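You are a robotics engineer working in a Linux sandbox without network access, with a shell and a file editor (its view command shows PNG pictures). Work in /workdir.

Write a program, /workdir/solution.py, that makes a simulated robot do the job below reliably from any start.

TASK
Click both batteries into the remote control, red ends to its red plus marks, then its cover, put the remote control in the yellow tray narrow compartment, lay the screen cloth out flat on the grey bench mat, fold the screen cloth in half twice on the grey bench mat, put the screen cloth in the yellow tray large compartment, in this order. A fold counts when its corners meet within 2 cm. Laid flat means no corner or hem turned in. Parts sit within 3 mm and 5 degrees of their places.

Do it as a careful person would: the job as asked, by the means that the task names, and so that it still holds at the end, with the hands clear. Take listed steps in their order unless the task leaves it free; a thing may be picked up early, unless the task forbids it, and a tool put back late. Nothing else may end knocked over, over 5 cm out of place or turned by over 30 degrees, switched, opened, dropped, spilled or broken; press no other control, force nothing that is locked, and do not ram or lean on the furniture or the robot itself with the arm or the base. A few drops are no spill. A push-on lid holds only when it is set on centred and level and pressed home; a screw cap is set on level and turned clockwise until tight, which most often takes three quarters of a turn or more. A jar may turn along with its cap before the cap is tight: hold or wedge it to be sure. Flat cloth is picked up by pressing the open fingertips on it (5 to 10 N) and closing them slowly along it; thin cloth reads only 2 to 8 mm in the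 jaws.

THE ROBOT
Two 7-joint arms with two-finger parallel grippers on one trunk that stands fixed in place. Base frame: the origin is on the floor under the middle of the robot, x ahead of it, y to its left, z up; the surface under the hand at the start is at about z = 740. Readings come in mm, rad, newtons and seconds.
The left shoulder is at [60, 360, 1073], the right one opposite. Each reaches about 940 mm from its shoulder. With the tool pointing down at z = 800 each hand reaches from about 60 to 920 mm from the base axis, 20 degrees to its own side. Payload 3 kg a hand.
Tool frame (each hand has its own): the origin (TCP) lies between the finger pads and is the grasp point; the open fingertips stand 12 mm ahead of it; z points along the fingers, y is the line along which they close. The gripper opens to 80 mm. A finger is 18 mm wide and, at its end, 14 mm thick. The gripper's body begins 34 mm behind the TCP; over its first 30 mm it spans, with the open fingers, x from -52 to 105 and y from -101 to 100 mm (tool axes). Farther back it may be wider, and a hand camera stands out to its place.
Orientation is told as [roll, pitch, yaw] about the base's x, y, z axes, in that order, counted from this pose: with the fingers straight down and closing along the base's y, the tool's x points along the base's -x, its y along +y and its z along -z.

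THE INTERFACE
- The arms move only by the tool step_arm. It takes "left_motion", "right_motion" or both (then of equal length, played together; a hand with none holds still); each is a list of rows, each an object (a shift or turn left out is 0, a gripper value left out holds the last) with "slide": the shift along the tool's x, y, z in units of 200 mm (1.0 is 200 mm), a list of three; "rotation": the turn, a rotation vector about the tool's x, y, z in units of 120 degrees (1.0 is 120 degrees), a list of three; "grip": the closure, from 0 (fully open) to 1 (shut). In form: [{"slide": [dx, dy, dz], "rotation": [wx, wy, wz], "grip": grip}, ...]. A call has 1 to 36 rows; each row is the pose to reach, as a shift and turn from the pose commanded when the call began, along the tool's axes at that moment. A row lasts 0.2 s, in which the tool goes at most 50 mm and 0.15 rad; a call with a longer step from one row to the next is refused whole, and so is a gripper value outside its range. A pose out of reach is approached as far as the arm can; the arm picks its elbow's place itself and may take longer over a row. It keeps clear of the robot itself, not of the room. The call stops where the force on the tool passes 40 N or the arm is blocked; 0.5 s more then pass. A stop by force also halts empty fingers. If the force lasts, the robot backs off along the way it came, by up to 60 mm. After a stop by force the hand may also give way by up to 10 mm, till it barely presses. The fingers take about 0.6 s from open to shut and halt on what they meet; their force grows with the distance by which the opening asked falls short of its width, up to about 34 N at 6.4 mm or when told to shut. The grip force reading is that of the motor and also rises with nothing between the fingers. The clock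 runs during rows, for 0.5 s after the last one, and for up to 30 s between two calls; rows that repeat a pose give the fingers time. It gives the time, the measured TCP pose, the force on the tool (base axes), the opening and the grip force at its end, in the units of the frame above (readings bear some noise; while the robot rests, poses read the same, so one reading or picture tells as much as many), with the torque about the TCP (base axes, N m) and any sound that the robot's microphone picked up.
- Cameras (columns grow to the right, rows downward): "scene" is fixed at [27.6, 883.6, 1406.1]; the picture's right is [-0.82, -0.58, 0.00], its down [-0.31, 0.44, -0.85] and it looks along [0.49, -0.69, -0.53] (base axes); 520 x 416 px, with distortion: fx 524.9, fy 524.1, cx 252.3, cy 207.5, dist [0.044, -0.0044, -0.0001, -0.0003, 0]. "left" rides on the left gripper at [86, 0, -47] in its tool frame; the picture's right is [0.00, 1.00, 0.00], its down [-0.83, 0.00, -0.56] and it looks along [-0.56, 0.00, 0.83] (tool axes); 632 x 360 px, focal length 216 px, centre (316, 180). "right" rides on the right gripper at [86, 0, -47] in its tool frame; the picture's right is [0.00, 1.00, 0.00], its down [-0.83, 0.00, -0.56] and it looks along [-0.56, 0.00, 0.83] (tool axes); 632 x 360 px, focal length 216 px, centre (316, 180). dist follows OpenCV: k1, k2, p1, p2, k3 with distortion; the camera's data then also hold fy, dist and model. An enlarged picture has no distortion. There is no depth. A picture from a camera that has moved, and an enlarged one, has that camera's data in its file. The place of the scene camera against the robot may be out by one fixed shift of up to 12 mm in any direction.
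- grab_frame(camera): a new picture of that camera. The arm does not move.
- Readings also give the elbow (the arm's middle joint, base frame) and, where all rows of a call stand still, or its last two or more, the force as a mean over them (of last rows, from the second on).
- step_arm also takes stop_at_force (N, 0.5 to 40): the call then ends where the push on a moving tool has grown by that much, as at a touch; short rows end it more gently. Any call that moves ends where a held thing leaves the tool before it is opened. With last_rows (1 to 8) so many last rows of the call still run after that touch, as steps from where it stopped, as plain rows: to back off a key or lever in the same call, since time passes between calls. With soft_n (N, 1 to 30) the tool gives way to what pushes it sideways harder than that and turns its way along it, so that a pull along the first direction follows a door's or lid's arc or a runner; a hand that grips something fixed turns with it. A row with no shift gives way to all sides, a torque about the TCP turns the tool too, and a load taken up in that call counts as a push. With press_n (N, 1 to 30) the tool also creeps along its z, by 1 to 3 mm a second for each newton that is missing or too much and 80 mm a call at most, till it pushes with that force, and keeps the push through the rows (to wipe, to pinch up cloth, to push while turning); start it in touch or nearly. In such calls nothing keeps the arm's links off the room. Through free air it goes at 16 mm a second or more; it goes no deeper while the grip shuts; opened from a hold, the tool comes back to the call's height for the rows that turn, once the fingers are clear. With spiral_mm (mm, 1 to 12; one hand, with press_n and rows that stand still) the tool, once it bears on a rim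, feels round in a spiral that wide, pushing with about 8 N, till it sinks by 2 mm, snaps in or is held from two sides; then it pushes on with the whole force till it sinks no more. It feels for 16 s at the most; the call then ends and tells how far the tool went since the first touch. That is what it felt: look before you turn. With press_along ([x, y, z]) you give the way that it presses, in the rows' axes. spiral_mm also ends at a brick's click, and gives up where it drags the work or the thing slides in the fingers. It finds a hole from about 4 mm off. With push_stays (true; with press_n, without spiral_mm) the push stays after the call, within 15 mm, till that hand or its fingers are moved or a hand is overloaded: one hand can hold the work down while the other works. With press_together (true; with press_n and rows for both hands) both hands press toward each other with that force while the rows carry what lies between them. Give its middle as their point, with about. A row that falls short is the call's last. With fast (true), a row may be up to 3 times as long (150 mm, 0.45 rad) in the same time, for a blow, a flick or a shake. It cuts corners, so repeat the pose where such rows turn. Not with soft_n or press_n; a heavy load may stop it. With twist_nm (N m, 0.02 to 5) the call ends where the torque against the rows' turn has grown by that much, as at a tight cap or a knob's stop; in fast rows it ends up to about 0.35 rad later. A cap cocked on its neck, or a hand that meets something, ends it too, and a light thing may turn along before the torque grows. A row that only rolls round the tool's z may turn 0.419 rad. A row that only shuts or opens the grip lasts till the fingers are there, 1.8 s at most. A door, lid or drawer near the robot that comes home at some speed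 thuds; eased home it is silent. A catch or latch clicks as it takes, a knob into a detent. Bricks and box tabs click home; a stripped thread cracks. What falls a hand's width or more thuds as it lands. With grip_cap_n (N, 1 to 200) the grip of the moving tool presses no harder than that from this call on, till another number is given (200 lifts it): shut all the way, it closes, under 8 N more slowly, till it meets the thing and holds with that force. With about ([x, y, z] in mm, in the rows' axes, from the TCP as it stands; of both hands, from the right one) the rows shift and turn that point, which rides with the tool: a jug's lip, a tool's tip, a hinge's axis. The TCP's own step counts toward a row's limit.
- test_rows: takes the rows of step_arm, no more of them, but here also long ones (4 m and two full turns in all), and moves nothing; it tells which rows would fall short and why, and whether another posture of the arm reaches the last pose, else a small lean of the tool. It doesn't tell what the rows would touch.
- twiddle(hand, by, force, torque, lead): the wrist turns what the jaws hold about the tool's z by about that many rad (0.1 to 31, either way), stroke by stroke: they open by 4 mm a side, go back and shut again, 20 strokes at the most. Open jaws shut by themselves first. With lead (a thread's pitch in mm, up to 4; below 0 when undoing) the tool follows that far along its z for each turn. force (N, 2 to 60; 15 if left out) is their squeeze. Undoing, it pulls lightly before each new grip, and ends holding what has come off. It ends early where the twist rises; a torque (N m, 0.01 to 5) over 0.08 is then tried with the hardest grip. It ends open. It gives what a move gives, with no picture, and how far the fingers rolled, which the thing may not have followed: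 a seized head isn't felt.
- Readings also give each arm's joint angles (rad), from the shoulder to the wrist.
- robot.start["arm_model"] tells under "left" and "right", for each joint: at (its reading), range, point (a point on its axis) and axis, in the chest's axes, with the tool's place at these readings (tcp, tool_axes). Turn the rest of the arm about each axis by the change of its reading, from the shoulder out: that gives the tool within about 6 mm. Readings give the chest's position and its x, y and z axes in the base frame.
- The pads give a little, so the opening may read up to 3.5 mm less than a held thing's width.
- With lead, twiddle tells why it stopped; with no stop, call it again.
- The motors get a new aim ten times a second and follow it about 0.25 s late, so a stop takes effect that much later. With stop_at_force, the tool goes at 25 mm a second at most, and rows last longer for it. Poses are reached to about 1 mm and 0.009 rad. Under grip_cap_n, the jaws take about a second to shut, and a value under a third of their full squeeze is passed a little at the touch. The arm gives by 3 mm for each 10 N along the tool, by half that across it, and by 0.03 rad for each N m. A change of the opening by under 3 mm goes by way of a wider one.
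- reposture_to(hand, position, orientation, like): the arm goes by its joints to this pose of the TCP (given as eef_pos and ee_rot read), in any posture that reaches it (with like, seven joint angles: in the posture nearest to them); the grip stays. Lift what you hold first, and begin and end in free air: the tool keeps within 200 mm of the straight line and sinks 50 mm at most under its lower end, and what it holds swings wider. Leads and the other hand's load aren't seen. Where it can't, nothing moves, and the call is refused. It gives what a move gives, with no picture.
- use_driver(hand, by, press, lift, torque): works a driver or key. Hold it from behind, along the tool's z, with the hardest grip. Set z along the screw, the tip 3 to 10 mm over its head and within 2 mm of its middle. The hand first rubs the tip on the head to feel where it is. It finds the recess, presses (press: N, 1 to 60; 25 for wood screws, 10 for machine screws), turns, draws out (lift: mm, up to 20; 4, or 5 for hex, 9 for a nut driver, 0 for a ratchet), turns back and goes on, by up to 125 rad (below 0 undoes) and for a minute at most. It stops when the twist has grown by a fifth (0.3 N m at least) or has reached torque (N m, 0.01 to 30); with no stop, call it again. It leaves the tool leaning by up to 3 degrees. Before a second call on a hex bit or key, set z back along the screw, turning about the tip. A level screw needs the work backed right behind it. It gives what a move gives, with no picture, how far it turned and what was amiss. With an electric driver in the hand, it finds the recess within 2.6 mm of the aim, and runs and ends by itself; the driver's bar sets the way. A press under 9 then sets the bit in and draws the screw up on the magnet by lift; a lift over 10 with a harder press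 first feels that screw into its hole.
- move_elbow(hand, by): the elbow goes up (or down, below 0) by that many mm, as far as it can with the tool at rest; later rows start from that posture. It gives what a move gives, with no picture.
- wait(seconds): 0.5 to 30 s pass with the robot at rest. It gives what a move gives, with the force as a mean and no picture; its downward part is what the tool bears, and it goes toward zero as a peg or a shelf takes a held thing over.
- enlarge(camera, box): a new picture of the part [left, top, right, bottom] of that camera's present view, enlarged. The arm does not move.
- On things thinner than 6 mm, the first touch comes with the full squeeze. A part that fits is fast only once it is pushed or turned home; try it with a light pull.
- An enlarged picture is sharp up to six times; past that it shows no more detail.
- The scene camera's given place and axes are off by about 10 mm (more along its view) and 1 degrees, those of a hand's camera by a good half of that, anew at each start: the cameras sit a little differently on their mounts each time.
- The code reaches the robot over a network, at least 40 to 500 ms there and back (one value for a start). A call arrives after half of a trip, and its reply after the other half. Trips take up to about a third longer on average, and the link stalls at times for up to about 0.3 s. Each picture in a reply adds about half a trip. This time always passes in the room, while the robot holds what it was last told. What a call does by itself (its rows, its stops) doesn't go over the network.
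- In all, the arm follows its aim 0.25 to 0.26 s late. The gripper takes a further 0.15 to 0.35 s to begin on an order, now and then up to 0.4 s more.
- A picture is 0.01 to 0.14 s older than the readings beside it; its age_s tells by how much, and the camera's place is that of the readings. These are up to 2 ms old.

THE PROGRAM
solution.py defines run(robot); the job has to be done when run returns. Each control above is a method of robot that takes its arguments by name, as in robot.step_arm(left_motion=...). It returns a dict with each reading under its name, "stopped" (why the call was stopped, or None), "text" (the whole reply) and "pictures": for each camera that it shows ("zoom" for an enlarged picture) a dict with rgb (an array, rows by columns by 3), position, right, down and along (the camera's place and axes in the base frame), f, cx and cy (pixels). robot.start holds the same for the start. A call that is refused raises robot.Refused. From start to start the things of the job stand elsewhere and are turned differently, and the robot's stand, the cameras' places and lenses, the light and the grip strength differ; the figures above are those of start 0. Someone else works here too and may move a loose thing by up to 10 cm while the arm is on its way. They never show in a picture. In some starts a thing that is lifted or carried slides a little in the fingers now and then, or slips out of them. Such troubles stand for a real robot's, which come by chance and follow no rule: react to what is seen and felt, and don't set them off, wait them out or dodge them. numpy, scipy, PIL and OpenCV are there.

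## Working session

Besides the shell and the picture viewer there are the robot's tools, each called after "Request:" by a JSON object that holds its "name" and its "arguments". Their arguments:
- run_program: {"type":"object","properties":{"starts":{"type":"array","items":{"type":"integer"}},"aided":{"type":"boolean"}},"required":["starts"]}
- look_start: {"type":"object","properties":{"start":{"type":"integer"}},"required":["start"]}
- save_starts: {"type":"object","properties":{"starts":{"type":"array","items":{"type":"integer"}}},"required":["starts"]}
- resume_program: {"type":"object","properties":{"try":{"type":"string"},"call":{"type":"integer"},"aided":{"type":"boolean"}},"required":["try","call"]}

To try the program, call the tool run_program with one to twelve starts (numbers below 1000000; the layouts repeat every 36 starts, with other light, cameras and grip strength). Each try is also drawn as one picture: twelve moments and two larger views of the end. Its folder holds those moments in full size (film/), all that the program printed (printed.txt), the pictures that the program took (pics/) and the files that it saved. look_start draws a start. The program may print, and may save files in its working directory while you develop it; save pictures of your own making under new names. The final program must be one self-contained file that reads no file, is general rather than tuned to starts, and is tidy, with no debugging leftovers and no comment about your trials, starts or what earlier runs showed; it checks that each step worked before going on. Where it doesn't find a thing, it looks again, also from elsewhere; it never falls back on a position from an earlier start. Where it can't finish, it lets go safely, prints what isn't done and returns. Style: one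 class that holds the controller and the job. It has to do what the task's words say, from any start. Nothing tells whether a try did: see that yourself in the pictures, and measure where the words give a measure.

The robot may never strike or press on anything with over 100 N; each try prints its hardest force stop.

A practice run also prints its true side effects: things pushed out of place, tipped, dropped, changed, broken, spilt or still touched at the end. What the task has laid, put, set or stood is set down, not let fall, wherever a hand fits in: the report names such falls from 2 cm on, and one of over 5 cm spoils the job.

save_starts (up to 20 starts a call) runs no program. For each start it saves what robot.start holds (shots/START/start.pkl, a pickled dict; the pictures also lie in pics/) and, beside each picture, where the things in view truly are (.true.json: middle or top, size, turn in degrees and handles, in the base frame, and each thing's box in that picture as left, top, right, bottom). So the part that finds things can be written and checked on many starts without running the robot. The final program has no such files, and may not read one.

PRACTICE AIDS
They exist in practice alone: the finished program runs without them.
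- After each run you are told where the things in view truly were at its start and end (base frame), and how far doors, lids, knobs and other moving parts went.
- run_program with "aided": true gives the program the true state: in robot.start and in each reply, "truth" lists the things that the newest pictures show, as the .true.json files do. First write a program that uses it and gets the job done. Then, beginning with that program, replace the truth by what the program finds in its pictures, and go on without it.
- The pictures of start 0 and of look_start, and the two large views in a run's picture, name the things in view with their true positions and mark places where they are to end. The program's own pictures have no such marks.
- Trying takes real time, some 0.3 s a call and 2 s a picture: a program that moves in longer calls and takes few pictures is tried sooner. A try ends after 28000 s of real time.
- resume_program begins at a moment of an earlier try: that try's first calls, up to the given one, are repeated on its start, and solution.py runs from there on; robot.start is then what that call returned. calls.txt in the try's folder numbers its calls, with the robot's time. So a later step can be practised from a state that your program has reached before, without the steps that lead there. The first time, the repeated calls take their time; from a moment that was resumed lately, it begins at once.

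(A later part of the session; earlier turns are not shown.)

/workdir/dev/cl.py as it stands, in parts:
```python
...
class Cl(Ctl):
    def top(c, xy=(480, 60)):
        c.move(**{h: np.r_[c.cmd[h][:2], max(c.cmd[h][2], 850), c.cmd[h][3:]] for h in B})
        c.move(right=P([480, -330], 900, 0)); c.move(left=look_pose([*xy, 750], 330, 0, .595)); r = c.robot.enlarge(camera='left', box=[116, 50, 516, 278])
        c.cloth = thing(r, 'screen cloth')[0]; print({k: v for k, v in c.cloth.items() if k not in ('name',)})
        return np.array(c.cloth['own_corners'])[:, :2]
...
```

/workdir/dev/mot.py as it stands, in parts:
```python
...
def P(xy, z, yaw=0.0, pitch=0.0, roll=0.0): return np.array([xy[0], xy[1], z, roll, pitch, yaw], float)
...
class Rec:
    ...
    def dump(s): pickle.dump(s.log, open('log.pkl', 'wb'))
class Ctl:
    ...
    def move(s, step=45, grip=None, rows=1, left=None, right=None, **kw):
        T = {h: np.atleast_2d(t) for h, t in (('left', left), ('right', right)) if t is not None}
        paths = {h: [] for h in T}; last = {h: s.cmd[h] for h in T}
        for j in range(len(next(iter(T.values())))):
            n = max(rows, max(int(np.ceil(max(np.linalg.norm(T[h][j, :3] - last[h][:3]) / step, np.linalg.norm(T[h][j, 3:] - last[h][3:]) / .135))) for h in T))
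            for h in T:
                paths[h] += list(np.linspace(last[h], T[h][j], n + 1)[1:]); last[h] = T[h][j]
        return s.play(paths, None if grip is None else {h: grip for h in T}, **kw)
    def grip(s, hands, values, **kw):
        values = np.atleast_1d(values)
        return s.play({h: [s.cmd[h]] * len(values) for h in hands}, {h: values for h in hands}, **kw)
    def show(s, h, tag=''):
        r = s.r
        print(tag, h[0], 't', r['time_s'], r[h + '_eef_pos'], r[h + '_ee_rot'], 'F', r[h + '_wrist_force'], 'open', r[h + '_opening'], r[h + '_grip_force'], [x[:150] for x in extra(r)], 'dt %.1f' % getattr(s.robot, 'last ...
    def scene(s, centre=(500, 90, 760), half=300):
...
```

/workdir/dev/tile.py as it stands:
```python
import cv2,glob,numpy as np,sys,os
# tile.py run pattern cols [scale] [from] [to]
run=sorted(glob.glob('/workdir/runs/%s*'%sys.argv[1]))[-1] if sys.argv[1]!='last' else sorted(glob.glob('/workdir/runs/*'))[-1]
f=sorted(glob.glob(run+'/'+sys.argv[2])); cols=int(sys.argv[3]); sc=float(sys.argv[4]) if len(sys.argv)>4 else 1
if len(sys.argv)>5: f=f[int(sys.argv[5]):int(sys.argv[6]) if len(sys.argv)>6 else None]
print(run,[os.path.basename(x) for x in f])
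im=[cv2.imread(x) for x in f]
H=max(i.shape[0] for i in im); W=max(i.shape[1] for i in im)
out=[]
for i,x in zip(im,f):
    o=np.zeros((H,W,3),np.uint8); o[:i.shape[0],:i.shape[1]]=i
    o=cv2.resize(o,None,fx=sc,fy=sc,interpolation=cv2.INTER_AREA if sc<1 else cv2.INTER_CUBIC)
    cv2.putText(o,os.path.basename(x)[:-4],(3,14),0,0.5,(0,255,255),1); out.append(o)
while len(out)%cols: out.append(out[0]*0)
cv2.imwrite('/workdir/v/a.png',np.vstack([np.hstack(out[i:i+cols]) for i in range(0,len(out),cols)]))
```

View /workdir/v/a.png

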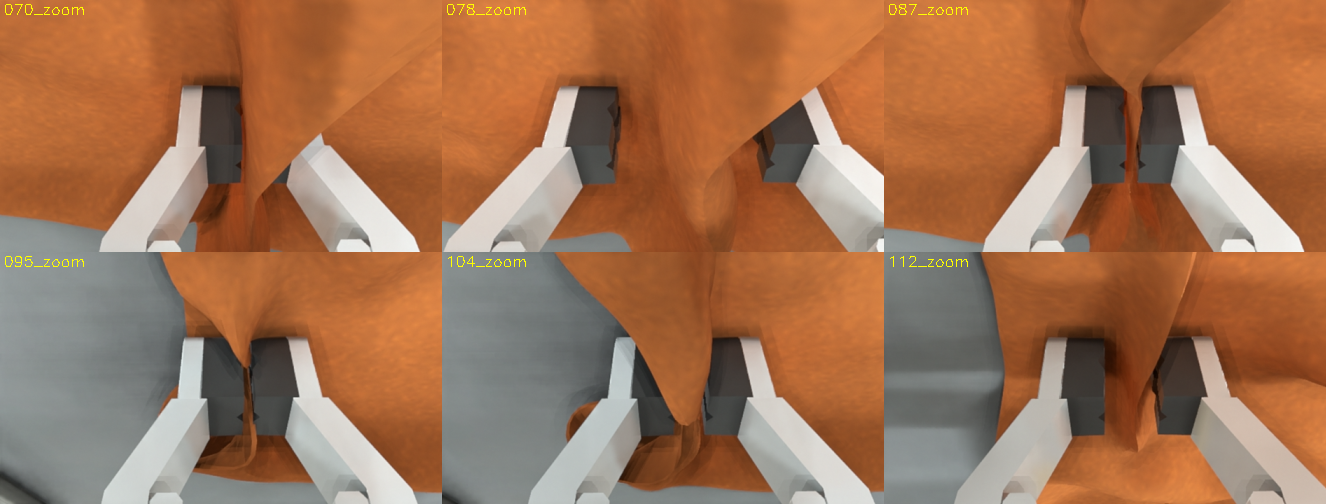

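```bash
cd /workdir; ls; ls dev runs; cat dev/mot.py; cat dev/cl.py
```

```text
dev
pics
runs
shots
solution.py
start0
v
dev:
ba0.py
ba1.py
ba2.py
base.py
cl.py
e1.py
e2.py
e3.py
e4.py
lay.py
mot.py
sheet.py
tile.py

runs:
004_start0
005_start0
006_start0
007_start13
008_start13
009_start13
010_start35
011_start35
012_start35
013_start35
014_start35
015_start35
import numpy as np, cv2, pickle, time
from scipy.spatial.transform import Rotation as Rot

TOOL_DOWN = np.diag([-1.0, 1.0, -1.0])
Z = np.array([0, 0, 1.0])
CAM = np.array([86, 0, -47.]); CAM_ALONG = np.array([-0.5615, 0, 0.8275])
def rot_of(rpy): return Rot.from_euler('xyz', rpy).as_matrix() @ TOOL_DOWN
def wrap(a, mid=0.0): return (a - mid + np.pi) % (2 * np.pi) - np.pi + mid
def P(xy, z, yaw=0.0, pitch=0.0, roll=0.0): return np.array([xy[0], xy[1], z, roll, pitch, yaw], float)
def look_pose(target, dist, yaw, pitch):
    R = rot_of([0, pitch, yaw])
    return np.r_[np.array(target, float) - R @ CAM_ALONG * dist - R @ CAM, 0, pitch, yaw]
def thing(r, name): return [x for x in r['truth'] if x['name'] == name]
def extra(r):
    return [l for l in r['text'].split('\n') if not any(l.startswith(k) for k in ('left_', 'right_', 'chest', 'time_s', 'right joints', 'left joints'))]
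class Rec:
    def __init__(s, robot): s._r = robot; s.start = robot.start; s.Refused = robot.Refused; s.log = [('start', {}, robot.start)]
    def __getattr__(s, n):
        f = getattr(s._r, n)
        def g(**kw):
            t = time.time(); r = f(**kw); s.log.append((n, kw, r)); s.last_dt = time.time() - t; return r
        return g
    def dump(s): pickle.dump(s.log, open('log.pkl', 'wb'))
class Ctl:
    def __init__(s, robot):
        s.robot = robot; s.r = robot.start
        if 'left_eef_pos' not in s.r: s.r = robot.wait(seconds=0.5)
        s.cmd = {}
        for h in ('left', 'right'):
            s.cmd[h] = np.zeros(6); s.cmd[h][5] = (-1 if h == 'right' else 1) * s.r[h + '_joint angles'][6]
            s.cmd[h] = s.pose(h)
    def pose(s, h):
        p = np.r_[s.r[h + '_eef_pos'], s.r[h + '_ee_rot']]; p[5] = wrap(p[5], s.cmd[h][5]); return p
    def play(s, paths, grips=None, **kw):
        n = len(next(iter(paths.values()))); i = 0
        while i < n:
            k = min(36, n - i)
            while k > 1 and any(np.abs(p[i + k - 1][3:] - s.cmd[h][3:]).sum() > 2.9 for h, p in paths.items()): k -= 1
            args = {}
            for h, path in paths.items():
                R = rot_of(s.cmd[h][3:]); rows = []
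                for j in range(i, i + k):
                    p = path[j]
                    row = {'slide': list(R.T @ (p[:3] - s.cmd[h][:3]) / 200), 'rotation': list(Rot.from_matrix(R.T @ rot_of(p[3:])).as_rotvec() / np.radians(120))}
                    if grips and h in grips: row['grip'] = float(np.broadcast_to(grips[h], n)[j])
                    rows.append(row)
                args[h + '_motion'] = rows
            s.r = s.robot.step_arm(**args, **kw); ok = True
            for h, path in paths.items():
                s.cmd[h] = np.array(path[i + k - 1]); m = s.pose(h); e = m - s.cmd[h]
                if s.r['stopped'] or 'press_n' in kw or np.abs(e[:3]).max() > 5 or np.abs(e[3:]).max() > .05: s.cmd[h] = m
                if 'out of reach' in s.r['text']: ok = False; print('REACH', extra(s.r))
            if s.r['stopped'] or not ok: return False
            i += k
        return True
    def move(s, step=45, grip=None, rows=1, left=None, right=None, **kw):
        T = {h: np.atleast_2d(t) for h, t in (('left', left), ('right', right)) if t is not None}
        paths = {h: [] for h in T}; last = {h: s.cmd[h] for h in T}
        for j in range(len(next(iter(T.values())))):
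            n = max(rows, max(int(np.ceil(max(np.linalg.norm(T[h][j, :3] - last[h][:3]) / step, np.linalg.norm(T[h][j, 3:] - last[h][3:]) / .135))) for h in T))
            for h in T:
                paths[h] += list(np.linspace(last[h], T[h][j], n + 1)[1:]); last[h] = T[h][j]
        return s.play(paths, None if grip is None else {h: grip for h in T}, **kw)
    def grip(s, hands, values, **kw):
        values = np.atleast_1d(values)
        return s.play({h: [s.cmd[h]] * len(values) for h in hands}, {h: values for h in hands}, **kw)
    def show(s, h, tag=''):
        r = s.r
        print(tag, h[0], 't', r['time_s'], r[h + '_eef_pos'], r[h + '_ee_rot'], 'F', r[h + '_wrist_force'], 'open', r[h + '_opening'], r[h + '_grip_force'], [x[:150] for x in extra(r)], 'dt %.1f' % getattr(s.robot, 'last_dt', 0))
    def scene(s, centre=(500, 90, 760), half=300):
        p = s.robot.grab_frame(camera='scene') if not hasattr(s, 'sc') else None
        if p: s.sc = p['pictures']['scene']
        p = s.sc; q = np.array([p['right'], p['down'], p['along']]) @ (np.array(centre) - p['position'])
        u = q[:2] / q[2] * p['f'] + [p['cx'], p['cy']]; w = half / q[2] * p['f']
        r = s.robot.enlarge(camera='scene', box=[int(max(0, u[0] - w)), int(max(0, u[1] - w * .8)), int(min(520, u[0] + w)), int(min(416, u[1] + w * .8))])
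        c = thing(r, 'screen cloth') if 'truth' in r else []
        if c: print('  cloth', {k: v for k, v in c[0].items() if k not in ('name', 'corners')}); s.cloth = c[0]
        return r
B = ('left', 'right')
class Cl(Ctl):
    def top(c, xy=(480, 60)):
        c.move(**{h: np.r_[c.cmd[h][:2], max(c.cmd[h][2], 850), c.cmd[h][3:]] for h in B})
        c.move(right=P([480, -330], 900, 0)); c.move(left=look_pose([*xy, 750], 330, 0, .595)); r = c.robot.enlarge(camera='left', box=[116, 50, 516, 278])
        c.cloth = thing(r, 'screen cloth')[0]; print({k: v for k, v in c.cloth.items() if k not in ('name',)})
        return np.array(c.cloth['own_corners'])[:, :2]
    def eye(c, h='left'): c.robot.enlarge(camera=h, box=[176, 200, 456, 358])
    def pinch(c, at, yaw, inward, W, force=6, z=757, n=6):
        g0 = 1 - W / 80; n = int(W // 7)
        if len(at) == 1: c.move(**{h: P([450, 420 if h == 'left' else -420], 950, 0) for h in B if h not in at})
        c.move(**{h: P(at[h], 830, yaw[h]) for h in at}, grip=g0)
        c.move(**{h: P(at[h], z, yaw[h]) for h in at}, rows=3)
        c.move(**{h: c.cmd[h] for h in at}, rows=3, press_n=force)
        for h in at: c.show(h, 'touch')
        d = np.r_[inward, 0, 0, 0, 0] * W / 2
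        c.play({h: [c.cmd[h] + d * min(1, (i + 1) / n) for i in range(n + 2)] for h in at}, {h: [g0 + (1 - g0) * min(1, (i + 1) / n) for i in range(n + 2)] for h in at}, press_n=force)
        c.grip(list(at), 1)
        for h in at: c.show(h, 'pinch')
    def arc(c, e, zend=764, H=70, n=14):
        s = {h: c.cmd[h].copy() for h in e}
        def f(h, t):
            u = (1 - np.cos(np.pi * t)) / 2 * .6 + .4 * t
            p = s[h].copy(); p[:2] += (e[h] - s[h][:2]) * u; p[2] += (zend - p[2]) * t + H * np.sin(np.pi * t); return p
        c.play({h: [f(h, t) for t in np.linspace(0, 1, n + 1)[1:]] for h in e})
        for h in e: c.show(h, 'down')
```

View /workdir/start0/pics/000_scene.png

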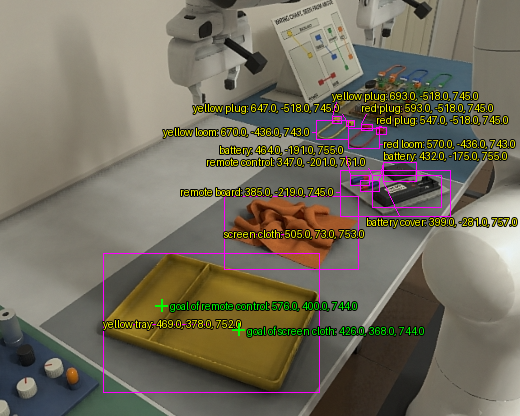

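```bash
cd /workdir; ls shots/0 shots/0/pics pics | head -40; python3 -c "
import json,glob
f=glob.glob('shots/0/**/*scene*.true.json',recursive=True)[0]
d=json.load(open(f))
for x in (d if isinstance(d,list) else d.get('things',d)): print(x)
"; cat solution.py | tail -40; cat dev/lay.py
```

```text
pics:

shots/0:
pics
start.pkl

shots/0/pics:
000_left.json
000_left.png
000_left.true.json
000_right.json
000_right.png
000_right.true.json
000_scene.json
000_scene.png
000_scene.true.json
{'name': 'remote control', 'centre': [347.0, -201.0, 761.0], 'size': [175.0, 46.0, 27.0], 'yaw': 64.0, 'tilt': 0, 'foot_top_z': [748.0, 775.0], 'box': [372, 175, 441, 207]}
{'name': 'battery', 'centre': [432.0, -175.0, 755.0], 'size': [50.0, 14.0, 14.0], 'yaw': 64.0, 'tilt': 6, 'foot_top_z': [747.0, 763.0], 'box': [360, 180, 379, 191]}
{'name': 'battery', 'centre': [464.0, -191.0, 755.0], 'size': [50.0, 14.0, 14.0], 'yaw': -116.0, 'tilt': 6, 'foot_top_z': [747.0, 763.0], 'box': [350, 175, 369, 185]}
{'name': 'battery cover', 'centre': [399.0, -281.0, 757.0], 'size': [65.0, 46.0, 18.0], 'yaw': 58.0, 'tilt': 0, 'foot_top_z': [748.0, 766.0], 'box': [383, 162, 416, 181]}
{'name': 'yellow tray narrow compartment', 'top': [576.0, 400.0, 744.0], 'size': [206.0, 82.0], 'yaw': -78.0}
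{'name': 'screen cloth', 'centre': [505.0, 73.0, 753.0], 'corners': [[606.0, 174.0, 743.0], [389.0, 161.0, 742.0], [396.0, -41.0, 741.0], [606.0, -24.0, 741.0]], 'top_z': 788.0, 'own_corners': [[396.0, -41.0, 741.0], [606.0, -24.0, 741.0], [606.0, 174.0, 743.0], [389.0, 161.0, 742.0]], 'lies_open': 0.43, 'box': [224, 196, 358, 269]}
{'name': 'grey bench mat', 'top': [480.0, 111.0, 740.0], 'size': [448.0, 899.0], 'yaw': 0.0}
{'name': 'yellow tray large compartment', 'top': [426.0, 368.0, 744.0], 'size': [206.0, 212.0], 'yaw': -78.0}
{'name': 'red loom', 'centre': [570.0, -436.0, 743.0], 'corners': [[587.0, -384.0, 742.0], [553.0, -384.0, 742.0], [547.0, -503.0, 745.0], [593.0, -503.0, 745.0]], 'top_z': 745.0, 'box': [348, 128, 379, 148]}
{'name': 'remote board', 'centre': [385.0, -219.0, 745.0], 'size': [156.0, 210.0, 10.0], 'yaw': -26.0, 'tilt': 0, 'foot_top_z': [740.0, 750.0], 'box': [340, 170, 450, 216]}
{'name': 'yellow loom', 'centre': [670.0, -436.0, 743.0], 'corners': [[687.0, -384.0, 742.0], [653.0, -384.0, 742.0], [647.0, -503.0, 745.0], [693.0, -503.0, 745.0]], 'top_z': 745.0, 'box': [316, 120, 348, 139]}
{'name': 'red plug', 'centre': [547.0, -518.0, 745.0], 'size': [10.0, 24.0, 27.0], 'yaw': -85.0, 'tilt': 90, 'foot_top_z': [740.0, 750.0], 'box': [376, 127, 386, 134]}
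{'name': 'red plug', 'centre': [593.0, -518.0, 745.0], 'size': [10.0, 24.0, 27.0], 'yaw': -95.0, 'tilt': 90, 'foot_top_z': [740.0, 750.0], 'box': [361, 124, 372, 130]}
{'name': 'yellow plug', 'centre': [647.0, -518.0, 745.0], 'size': [10.0, 18.0, 27.0], 'yaw': -76.0, 'tilt': 90, 'foot_top_z': [740.0, 750.0], 'box': [346, 120, 354, 126]}
{'name': 'yellow tray', 'centre': [469.0, 378.0, 752.0], 'size': [215.0, 310.0, 25.0], 'yaw': -78.0, 'tilt': 0, 'foot_top_z': [740.0, 765.0], 'box': [103, 253, 319, 392]}
{'name': 'yellow plug', 'centre': [693.0, -518.0, 745.0], 'size': [10.0, 18.0, 27.0], 'yaw': -109.0, 'tilt': 90, 'foot_top_z': [740.0, 750.0], 'box': [332, 116, 341, 123]}
        if len(at) == 1: c.move(**{h: P([450, 420 if h == 'left' else -420], 950, 0) for h in B if h not in at})
        c.move(**{h: P(at[h], 830, yaw[h]) for h in at}, grip=g0)
        c.move(**{h: P(at[h], z, yaw[h]) for h in at}, rows=3)
        c.move(**{h: c.cmd[h] for h in at}, rows=3, press_n=force)
        for h in at: c.show(h, 'touch')
        d = np.r_[inward, 0, 0, 0, 0] * W / 2
        c.play({h: [c.cmd[h] + d * min(1, (i + 1) / n) for i in range(n + 2)] for h in at}, {h: [g0 + (1 - g0) * min(1, (i + 1) / n) for i in range(n + 2)] for h in at}, press_n=force)
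        c.grip(list(at), 1)
        for h in at: c.show(h, 'pinch')
    def arc(c, e, zend=764, H=70, n=14):
        s = {h: c.cmd[h].copy() for h in e}
        def f(h, t):
            u = (1 - np.cos(np.pi * t)) / 2 * .6 + .4 * t
            p = s[h].copy(); p[:2] += (e[h] - s[h][:2]) * u; p[2] += (zend - p[2]) * t + H * np.sin(np.pi * t); return p
        c.play({h: [f(h, t) for t in np.linspace(0, 1, n + 1)[1:]] for h in e})
        for h in e: c.show(h, 'down')
def run(robot):
    robot = Rec(robot); c = Cl(robot); h = 'right'
    c.move(**{k: c.cmd[k] + [0, 0, 80, 0, 0, 0] for k in B})
    c.move(left=P([450, 420], 950, 0))
    for xy in ([560, 0], [380, 60]):
        c.move(right=P(xy, 800, 0), grip=.5); c.move(right=P(xy, 757, 0), rows=3); o = []
        for z in (755, 754, 753, 752, 750, 748, 746):
            c.move(right=P(xy, z, 0)); o.append((c.r['right_eef_pos'][2], c.r['right_wrist_force'][2]))
        print(o)
        c.move(right=P(xy, 800, 0))
    def test(xy, W, F, n, yaw=0):
        g0 = 1 - W / 80
        c.move(right=P(xy, 790, yaw), grip=g0); c.move(right=P(xy, 755, yaw), rows=3)
        c.move(right=c.cmd[h], rows=3, press_n=F)
        c.grip([h], list(np.linspace(g0, 1, n + 1)[1:]) + [1, 1], press_n=F); c.show(h, f'W{W} F{F} n{n}'); c.eye(h)
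        c.grip([h], list(np.linspace(1, g0, 5)[1:]) + [g0], press_n=F)
        c.move(right=P(xy, 790, yaw))
    test([385, 50], 78, 8, 10)
    test([385, 50], 78, 20, 10)
    test([385, 50], 50, 25, 20)
    test([385, -97 + 25 - 10], 50, 10, 7)
    test([385, -97 + 25 + 3], 50, 10, 7)
    test([450 - 25 + 5, 50], 50, 10, 7, np.pi / 2)
    robot.dump()
import json, numpy as np
def layout(s):
    th={}
    for c in ['scene','left','right']:
        for t in json.load(open(f'/workdir/shots/{s}/pics/000_{c}.true.json'))['things']: th.setdefault(t['name'],t)
    if 'yellow tray' not in th:
        n=th['yellow tray narrow compartment']; a=np.radians(n['yaw'])
        th['yellow tray']=dict(centre=list(np.array(n['top'])-109*np.array([-np.sin(a),np.cos(a),0])),yaw=n['yaw'],size=[215,310,25])
    return th
def rect(c,size,yaw):
    a=np.radians(yaw); R=np.array([[np.cos(a),-np.sin(a)],[np.sin(a),np.cos(a)]])
    return np.array(c[:2])+(np.array([[1,1],[-1,1],[-1,-1],[1,-1]])*np.array(size[:2])/2)@R.T
def best(th,size=330,use=('yellow tray','remote board')):
    m=th['grey bench mat']; M=rect(m['top'],m['size'],0)
    X,Y=np.meshgrid(np.arange(380,640,4.),np.arange(-200,320,4.)); C=np.dstack([X,Y]).reshape(-1,2); out=(-1e9,)
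    for yaw in range(-24,25,2):
        S=rect([0,0],[size,size],yaw)
        cl=np.minimum((C+S.min(0)-M.min(0)).min(1),(M.max(0)-C-S.max(0)).min(1))
        for n in use:
            t=th[n]; T=rect(t['centre'],t['size'],t['yaw']); sep=[]
            for a in (yaw,yaw+90,t['yaw'],t['yaw']+90):
                u=np.array([np.cos(np.radians(a)),np.sin(np.radians(a))])
                sep+= [C@u+(S@u).min()-(T@u).max(),(T@u).min()-C@u-(S@u).max()]
            cl=np.minimum(cl,np.max(sep,0))
        i=cl.argmax()
        if cl[i]>out[0]: out=(round(cl[i]),C[i].tolist(),yaw)
    return out
if __name__=='__main__':
    for s in range(36):
        th=layout(s); K=np.array(th['screen cloth']['own_corners']); d=K[1]-K[0]+K[2]-K[3]
        print(s,best(th),'cloth yaw',round(np.degrees(np.arctan2(d[1],d[0]))),th['screen cloth']['centre'][:2], 'board',th['remote board']['centre'][:2])
```

```bash
cd /workdir; cat > dev/e5.py <<'EOF'
def pinch2(c, at, yaw, W=44, force=6, z=757, n=5):
    g0 = 1 - W / 80
    c.move(**{h: P(at[h], 830, yaw[h]) for h in at}, grip=g0)
    c.move(**{h: P(at[h], z, yaw[h]) for h in at}, rows=3)
    c.move(**{h: c.cmd[h] for h in at}, rows=3, press_n=force)
    c.grip(list(at), list(np.linspace(g0, 1, n + 1)[1:]) + [1, 1], press_n=force)
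    for h in at: c.show(h, 'pinch')
def run(robot):
    robot = Rec(robot); c = Cl(robot)
    c.move(**{k: np.r_[c.cmd[k][:2], 850, c.cmd[k][3:]] for k in B})
    yaw = dict(left=-np.pi / 2, right=np.pi / 2)
    pinch2(c, dict(left=[484, 219 - 30], right=[484, -97 + 30]), yaw)
    c.scene()
    d = lambda x, z: {h: np.r_[x, c.cmd[h][1], z, c.cmd[h][3:]] for h in B}
    c.move(**d(484, 840), step=30); c.scene(centre=(500, 90, 800))
    c.move(**d(400, 930), step=30); c.scene(centre=(450, 90, 820))
    c.move(**d(400, 900), step=30)
    c.move(**d(460, 865), step=20); c.scene(centre=(450, 90, 820))
    c.move(**d(575, 762), step=20); c.scene()
    c.grip(B, [.5, .5]); c.move(**d(575, 850)); c.scene()
    c.top()
    robot.dump()
EOF
cat dev/mot.py dev/cl.py dev/e5.py > solution.py
```

```text
(no output)
```

Request:
{"name": "resume_program", "arguments": {"try": "010_start35", "call": 15, "aided": true}}

```text
start 35: the program ran to its end; ended at 59 s after 23 calls; force stops 0; side effects: none; picture: runs/016_start35/film.png
truly, at the start (base frame, mm): remote control middle [456.0, -308.0, 761.0], turned -165.0 degrees; battery middle [381.0, -260.0, 755.0], turned -165.0 degrees; battery middle [372.0, -225.0, 755.0], turned 15.0 degrees; battery cover middle [483.0, -216.0, 757.0], turned -171.0 degrees; yellow tray narrow compartment top [591.0, 453.0, 744.0], turned -87.0 degrees; screen cloth middle [539.0, 72.0, 753.0], its own corners [[446.0, -55.0, 741.0], [652.0, -11.0, 741.0], [627.0, 186.0, 744.0], [413.0, 145.0, 742.0]], 43% lying open; grey bench mat top [480.0, 111.0, 740.0], turned 0.0 degrees; yellow tray large compartment top [438.0, 446.0, 744.0], turned -87.0 degrees; remote board middle [445.0, -267.0, 745.0], turned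 105.0 degrees; red loom middle [570.0, -436.0, 743.0]; red plug middle [547.0, -518.0, 745.0], turned -85.0 degrees; yellow loom middle [670.0, -436.0, 743.0]; red plug middle [593.0, -518.0, 745.0], turned -95.0 degrees; yellow plug middle [647.0, -518.0, 745.0], turned -76.0 degrees; yellow plug middle [693.0, -518.0, 745.0], turned -109.0 degrees
truly, at the end (base frame, mm): remote control middle [456.0, -308.0, 761.0], turned -165.0 degrees; battery middle [381.0, -260.0, 755.0], turned -165.0 degrees; battery middle [372.0, -225.0, 755.0], turned 15.0 degrees; battery cover middle [483.0, -216.0, 757.0], turned -171.0 degrees; yellow tray narrow compartment top [591.0, 453.0, 744.0], turned -87.0 degrees; screen cloth middle [508.0, 66.0, 742.0], its own corners [[430.0, -103.0, 743.0], [435.0, -94.0, 741.0], [434.0, 222.0, 741.0], [429.0, 217.0, 744.0]], 52% lying open; grey bench mat top [480.0, 111.0, 740.0], turned 0.0 degrees; yellow tray large compartment top [438.0, 446.0, 744.0], turned -87.0 degrees; remote board middle [445.0, -267.0, 745.0], turned 105.0 degrees; red loom middle [570.0, -436.0, 743.0]; red plug middle [547.0, -518.0, 745.0], turned -85.0 degrees; red plug middle [593.0, -518.0, 745.0], turned -95.0 degrees; yellow loom middle [670.0, -436.0, 743.0]; yellow plug middle [647.0, -518.0, 745.0], turned -76.0 degrees; yellow plug middle [693.0, -518.0, 745.0], turned -109.0 degrees
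pinch l t 38.4 [482.9, 187.9, 753.7] [0.002, 0.0, -1.571] F [0.8, -0.2, 2.1] open 2.2 18.8 [] dt 32.3
pinch r t 38.4 [485.1, -65.5, 754.0] [-0.004, 0.003, 1.565] F [0.5, -0.7, 5.9] open 2.3 40.3 [] dt 32.3
  cloth {'centre': [487.0, 66.0, 742.0], 'top_z': 761.0, 'own_corners': [[345.0, -104.0, 741.0], [626.0, -96.0, 741.0], [624.0, 224.0, 744.0], [342.0, 216.0, 742.0]], 'lies_open': 0.9}
  cloth {'centre': [486.0, 66.0, 772.0], 'top_z': 841.0, 'own_corners': [[377.0, -98.0, 741.0], [582.0, -95.0, 741.0], [584.0, 223.0, 743.0], [380.0, 213.0, 742.0]], 'lies_open': 0.64}
  cloth {'centre': [403.0, 66.0, 847.0], 'top_z': 930.0, 'own_corners': [[401.0, -102.0, 769.0], [408.0, -92.0, 770.0], [423.0, 215.0, 772.0], [406.0, 216.0, 770.0]], 'lies_open': 0.09}
  cloth {'centre': [448.0, 65.0, 787.0], 'top_z': 865.0, 'own_corners': [[396.0, -103.0, 742.0], [407.0, -91.0, 741.0], [414.0, 219.0, 741.0], [400.0, 216.0, 744.0]], 'lies_open': 0.23}
  cloth {'centre': [508.0, 66.0, 743.0], 'top_z': 762.0, 'own_corners': [[430.0, -103.0, 743.0], [435.0, -94.0, 741.0], [434.0, 222.0, 741.0], [429.0, 217.0, 744.0]], 'lies_open': 0.5}
  cloth {'centre': [508.0, 66.0, 742.0], 'top_z': 755.0, 'own_corners': [[430.0, -103.0, 743.0], [435.0, -94.0, 741.0], [434.0, 222.0, 741.0], [429.0, 217.0, 744.0]], 'lies_open': 0.52}
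{'centre': [508.0, 66.0, 742.0], 'corners': [[587.0, 229.0, 755.0], [434.0, 222.0, 741.0], [430.0, -103.0, 743.0], [588.0, -89.0, 754.0]], 'top_z': 755.0, 'own_corners': [[430.0, -103.0, 743.0], [435.0, -94.0, 741.0], [434.0, 222.0, 741.0], [429.0, 217.0, 744.0]], 'lies_open': 0.52}
```

```bash
cd /workdir; python3 dev/tile.py last 'pics/*zoom.png' 3 0.9
```

```text
/workdir/runs/016_start35 ['030_zoom.png', '032_zoom.png', '034_zoom.png', '038_zoom.png', '040_zoom.png', '044_zoom.png', '049_zoom.png']
```

View /workdir/v/a.png

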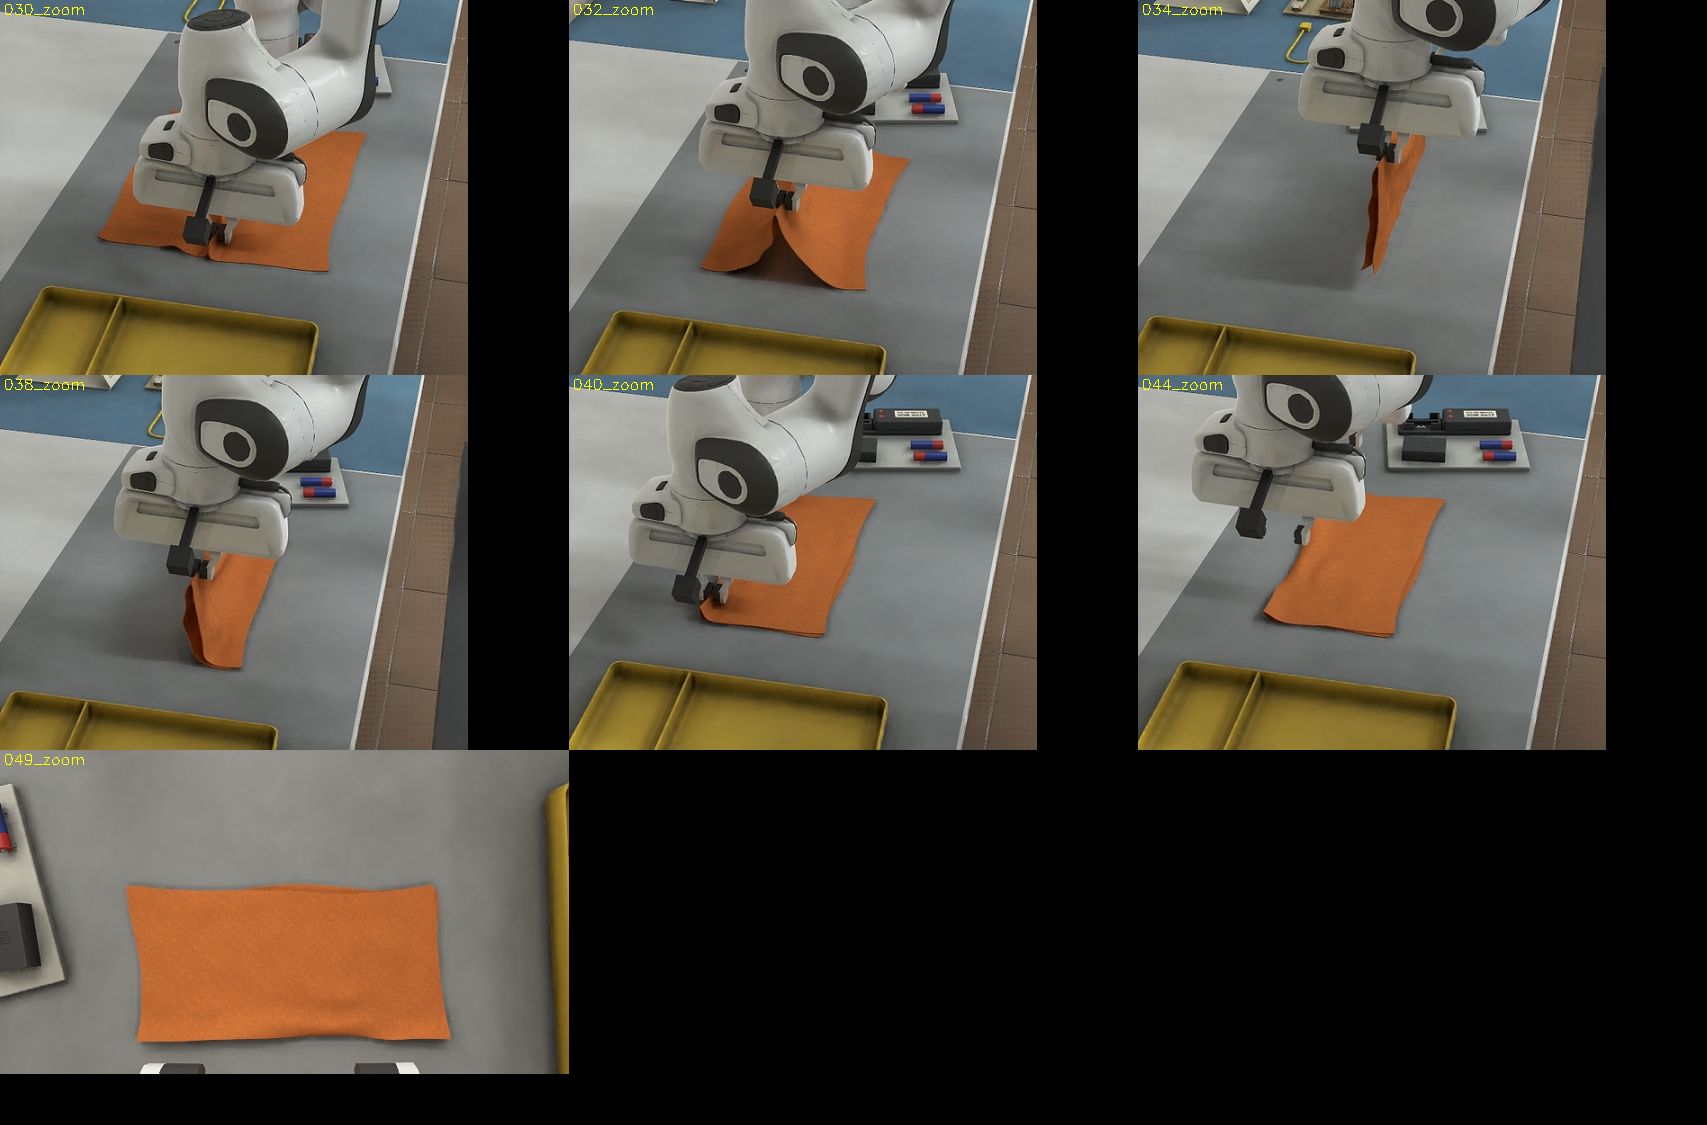

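```bash
cd /workdir
tail -4 runs/016_start35/calls.txt
cat > dev/e6.py <<'EOF'
def run(robot):
    robot = Rec(robot); c = Cl(robot); h = 'right'
    c.move(left=P([450, 420], 950, 0))
    def test(xy, W, F, n, yaw=0, **kw):
        g0 = 1 - W / 80
        c.move(right=P(xy, 800, yaw), grip=g0); c.move(right=P(xy, 756, yaw), rows=3)
        c.move(right=c.cmd[h], rows=3, press_n=F)
        c.grip([h], list(np.linspace(g0, 1, n + 1)[1:]) + [1, 1], press_n=F); c.show(h, f'W{W} F{F} n{n}')
        p = c.cmd[h].copy()
        c.move(right=p + [0, 0, 35, 0, 0, 0], rows=2); c.robot.enlarge(camera=h, box=[156, 180, 476, 360])
        c.move(right=p + [0, 0, 1, 0, 0, 0], rows=2)
        c.grip([h], [(1 + g0) / 2, g0, g0 - .05, g0 - .05], press_n=3)
        c.move(right=P(xy, 790, yaw)); c.robot.enlarge(camera=h, box=[156, 180, 476, 360])
    test([455, 61], 44, 6, 5)
    test([432, -20], 44, 10, 5)
    test([436, 150], 44, 25, 5)
    robot.dump()
EOF
cat dev/mot.py dev/cl.py dev/e6.py > solution.py
```

```text
35 52.5 s step_arm
36 55.5 s step_arm
37 58.8 s step_arm
38 58.9 s enlarge
```

Request:
{"name": "resume_program", "arguments": {"try": "016_start35", "call": 37, "aided": true}}

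```text
start 35: the program ran to its end; ended at 104 s after 31 calls; force stops 0; side effects: none; picture: runs/017_start35/film.png
truly, at the start (base frame, mm): remote control middle [456.0, -308.0, 761.0], turned -165.0 degrees; battery middle [381.0, -260.0, 755.0], turned -165.0 degrees; battery middle [372.0, -225.0, 755.0], turned 15.0 degrees; battery cover middle [483.0, -216.0, 757.0], turned -171.0 degrees; yellow tray narrow compartment top [591.0, 453.0, 744.0], turned -87.0 degrees; screen cloth middle [539.0, 72.0, 753.0], its own corners [[446.0, -55.0, 741.0], [652.0, -11.0, 741.0], [627.0, 186.0, 744.0], [413.0, 145.0, 742.0]], 43% lying open; grey bench mat top [480.0, 111.0, 740.0], turned 0.0 degrees; yellow tray large compartment top [438.0, 446.0, 744.0], turned -87.0 degrees; remote board middle [445.0, -267.0, 745.0], turned 105.0 degrees; red loom middle [570.0, -436.0, 743.0]; red plug middle [547.0, -518.0, 745.0], turned -85.0 degrees; yellow loom middle [670.0, -436.0, 743.0]; red plug middle [593.0, -518.0, 745.0], turned -95.0 degrees; yellow plug middle [647.0, -518.0, 745.0], turned -76.0 degrees; yellow plug middle [693.0, -518.0, 745.0], turned -109.0 degrees
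truly, at the end (base frame, mm): battery middle [372.0, -225.0, 755.0], turned 15.0 degrees; yellow tray narrow compartment top [591.0, 453.0, 744.0], turned -87.0 degrees; screen cloth middle [498.0, 65.0, 744.0], its own corners [[402.0, -78.0, 741.0], [431.0, -90.0, 741.0], [427.0, 210.0, 741.0], [419.0, 173.0, 742.0]], 50% lying open; grey bench mat top [480.0, 111.0, 740.0], turned 0.0 degrees; yellow tray large compartment top [438.0, 446.0, 744.0], turned -87.0 degrees; yellow tray middle [482.0, 448.0, 752.0], turned -87.0 degrees; pilot bulb middle [550.0, 610.0, 765.0], turned -90.0 degrees; control knob middle [595.0, 610.0, 756.0], turned -40.0 degrees; fuse cap middle [647.0, 620.0, 761.0], turned -90.0 degrees; control knob middle [597.0, 655.0, 756.0], turned -125.0 degrees; cartridge fuse middle [550.0, 700.0, 764.0], turned -90.0 degrees; screening can middle [700.0, 607.0, 778.0], turned -90.0 degrees; fittings board middle [625.0, 655.0, 750.0], turned -90.0 degrees; control knob middle [595.0, 700.0, 756.0], turned -70.0 degrees; smoothing capacitor middle [647.0, 685.0, 778.0], turned -90.0 degrees; screening can middle [700.0, 655.0, 778.0], turned -90.0 degrees
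W44 F6 n5 r t 69.6 [454.2, 63.4, 755.0] [0.007, -0.002, 0.007] F [1.1, -0.9, 6.7] open 2.3 39.7 [] dt 14.6
W44 F10 n5 r t 81.8 [432.1, -18.1, 754.6] [0.004, -0.006, 0.007] F [-0.1, 0.6, 9.0] open 2.2 32.1 [] dt 13.2
W44 F25 n5 r t 98.3 [435.3, 152.5, 754.6] [0.003, -0.01, 0.008] F [-1.5, -1.2, 25.1] open 3.3 19.8 [] dt 24.4
```

```bash
cd /workdir; python3 dev/tile.py last 'pics/*zoom.png' 2 1.0 -6
```

```text
/workdir/runs/017_start35 ['058_zoom.png', '063_zoom.png', '071_zoom.png', '075_zoom.png', '083_zoom.png', '087_zoom.png']
```

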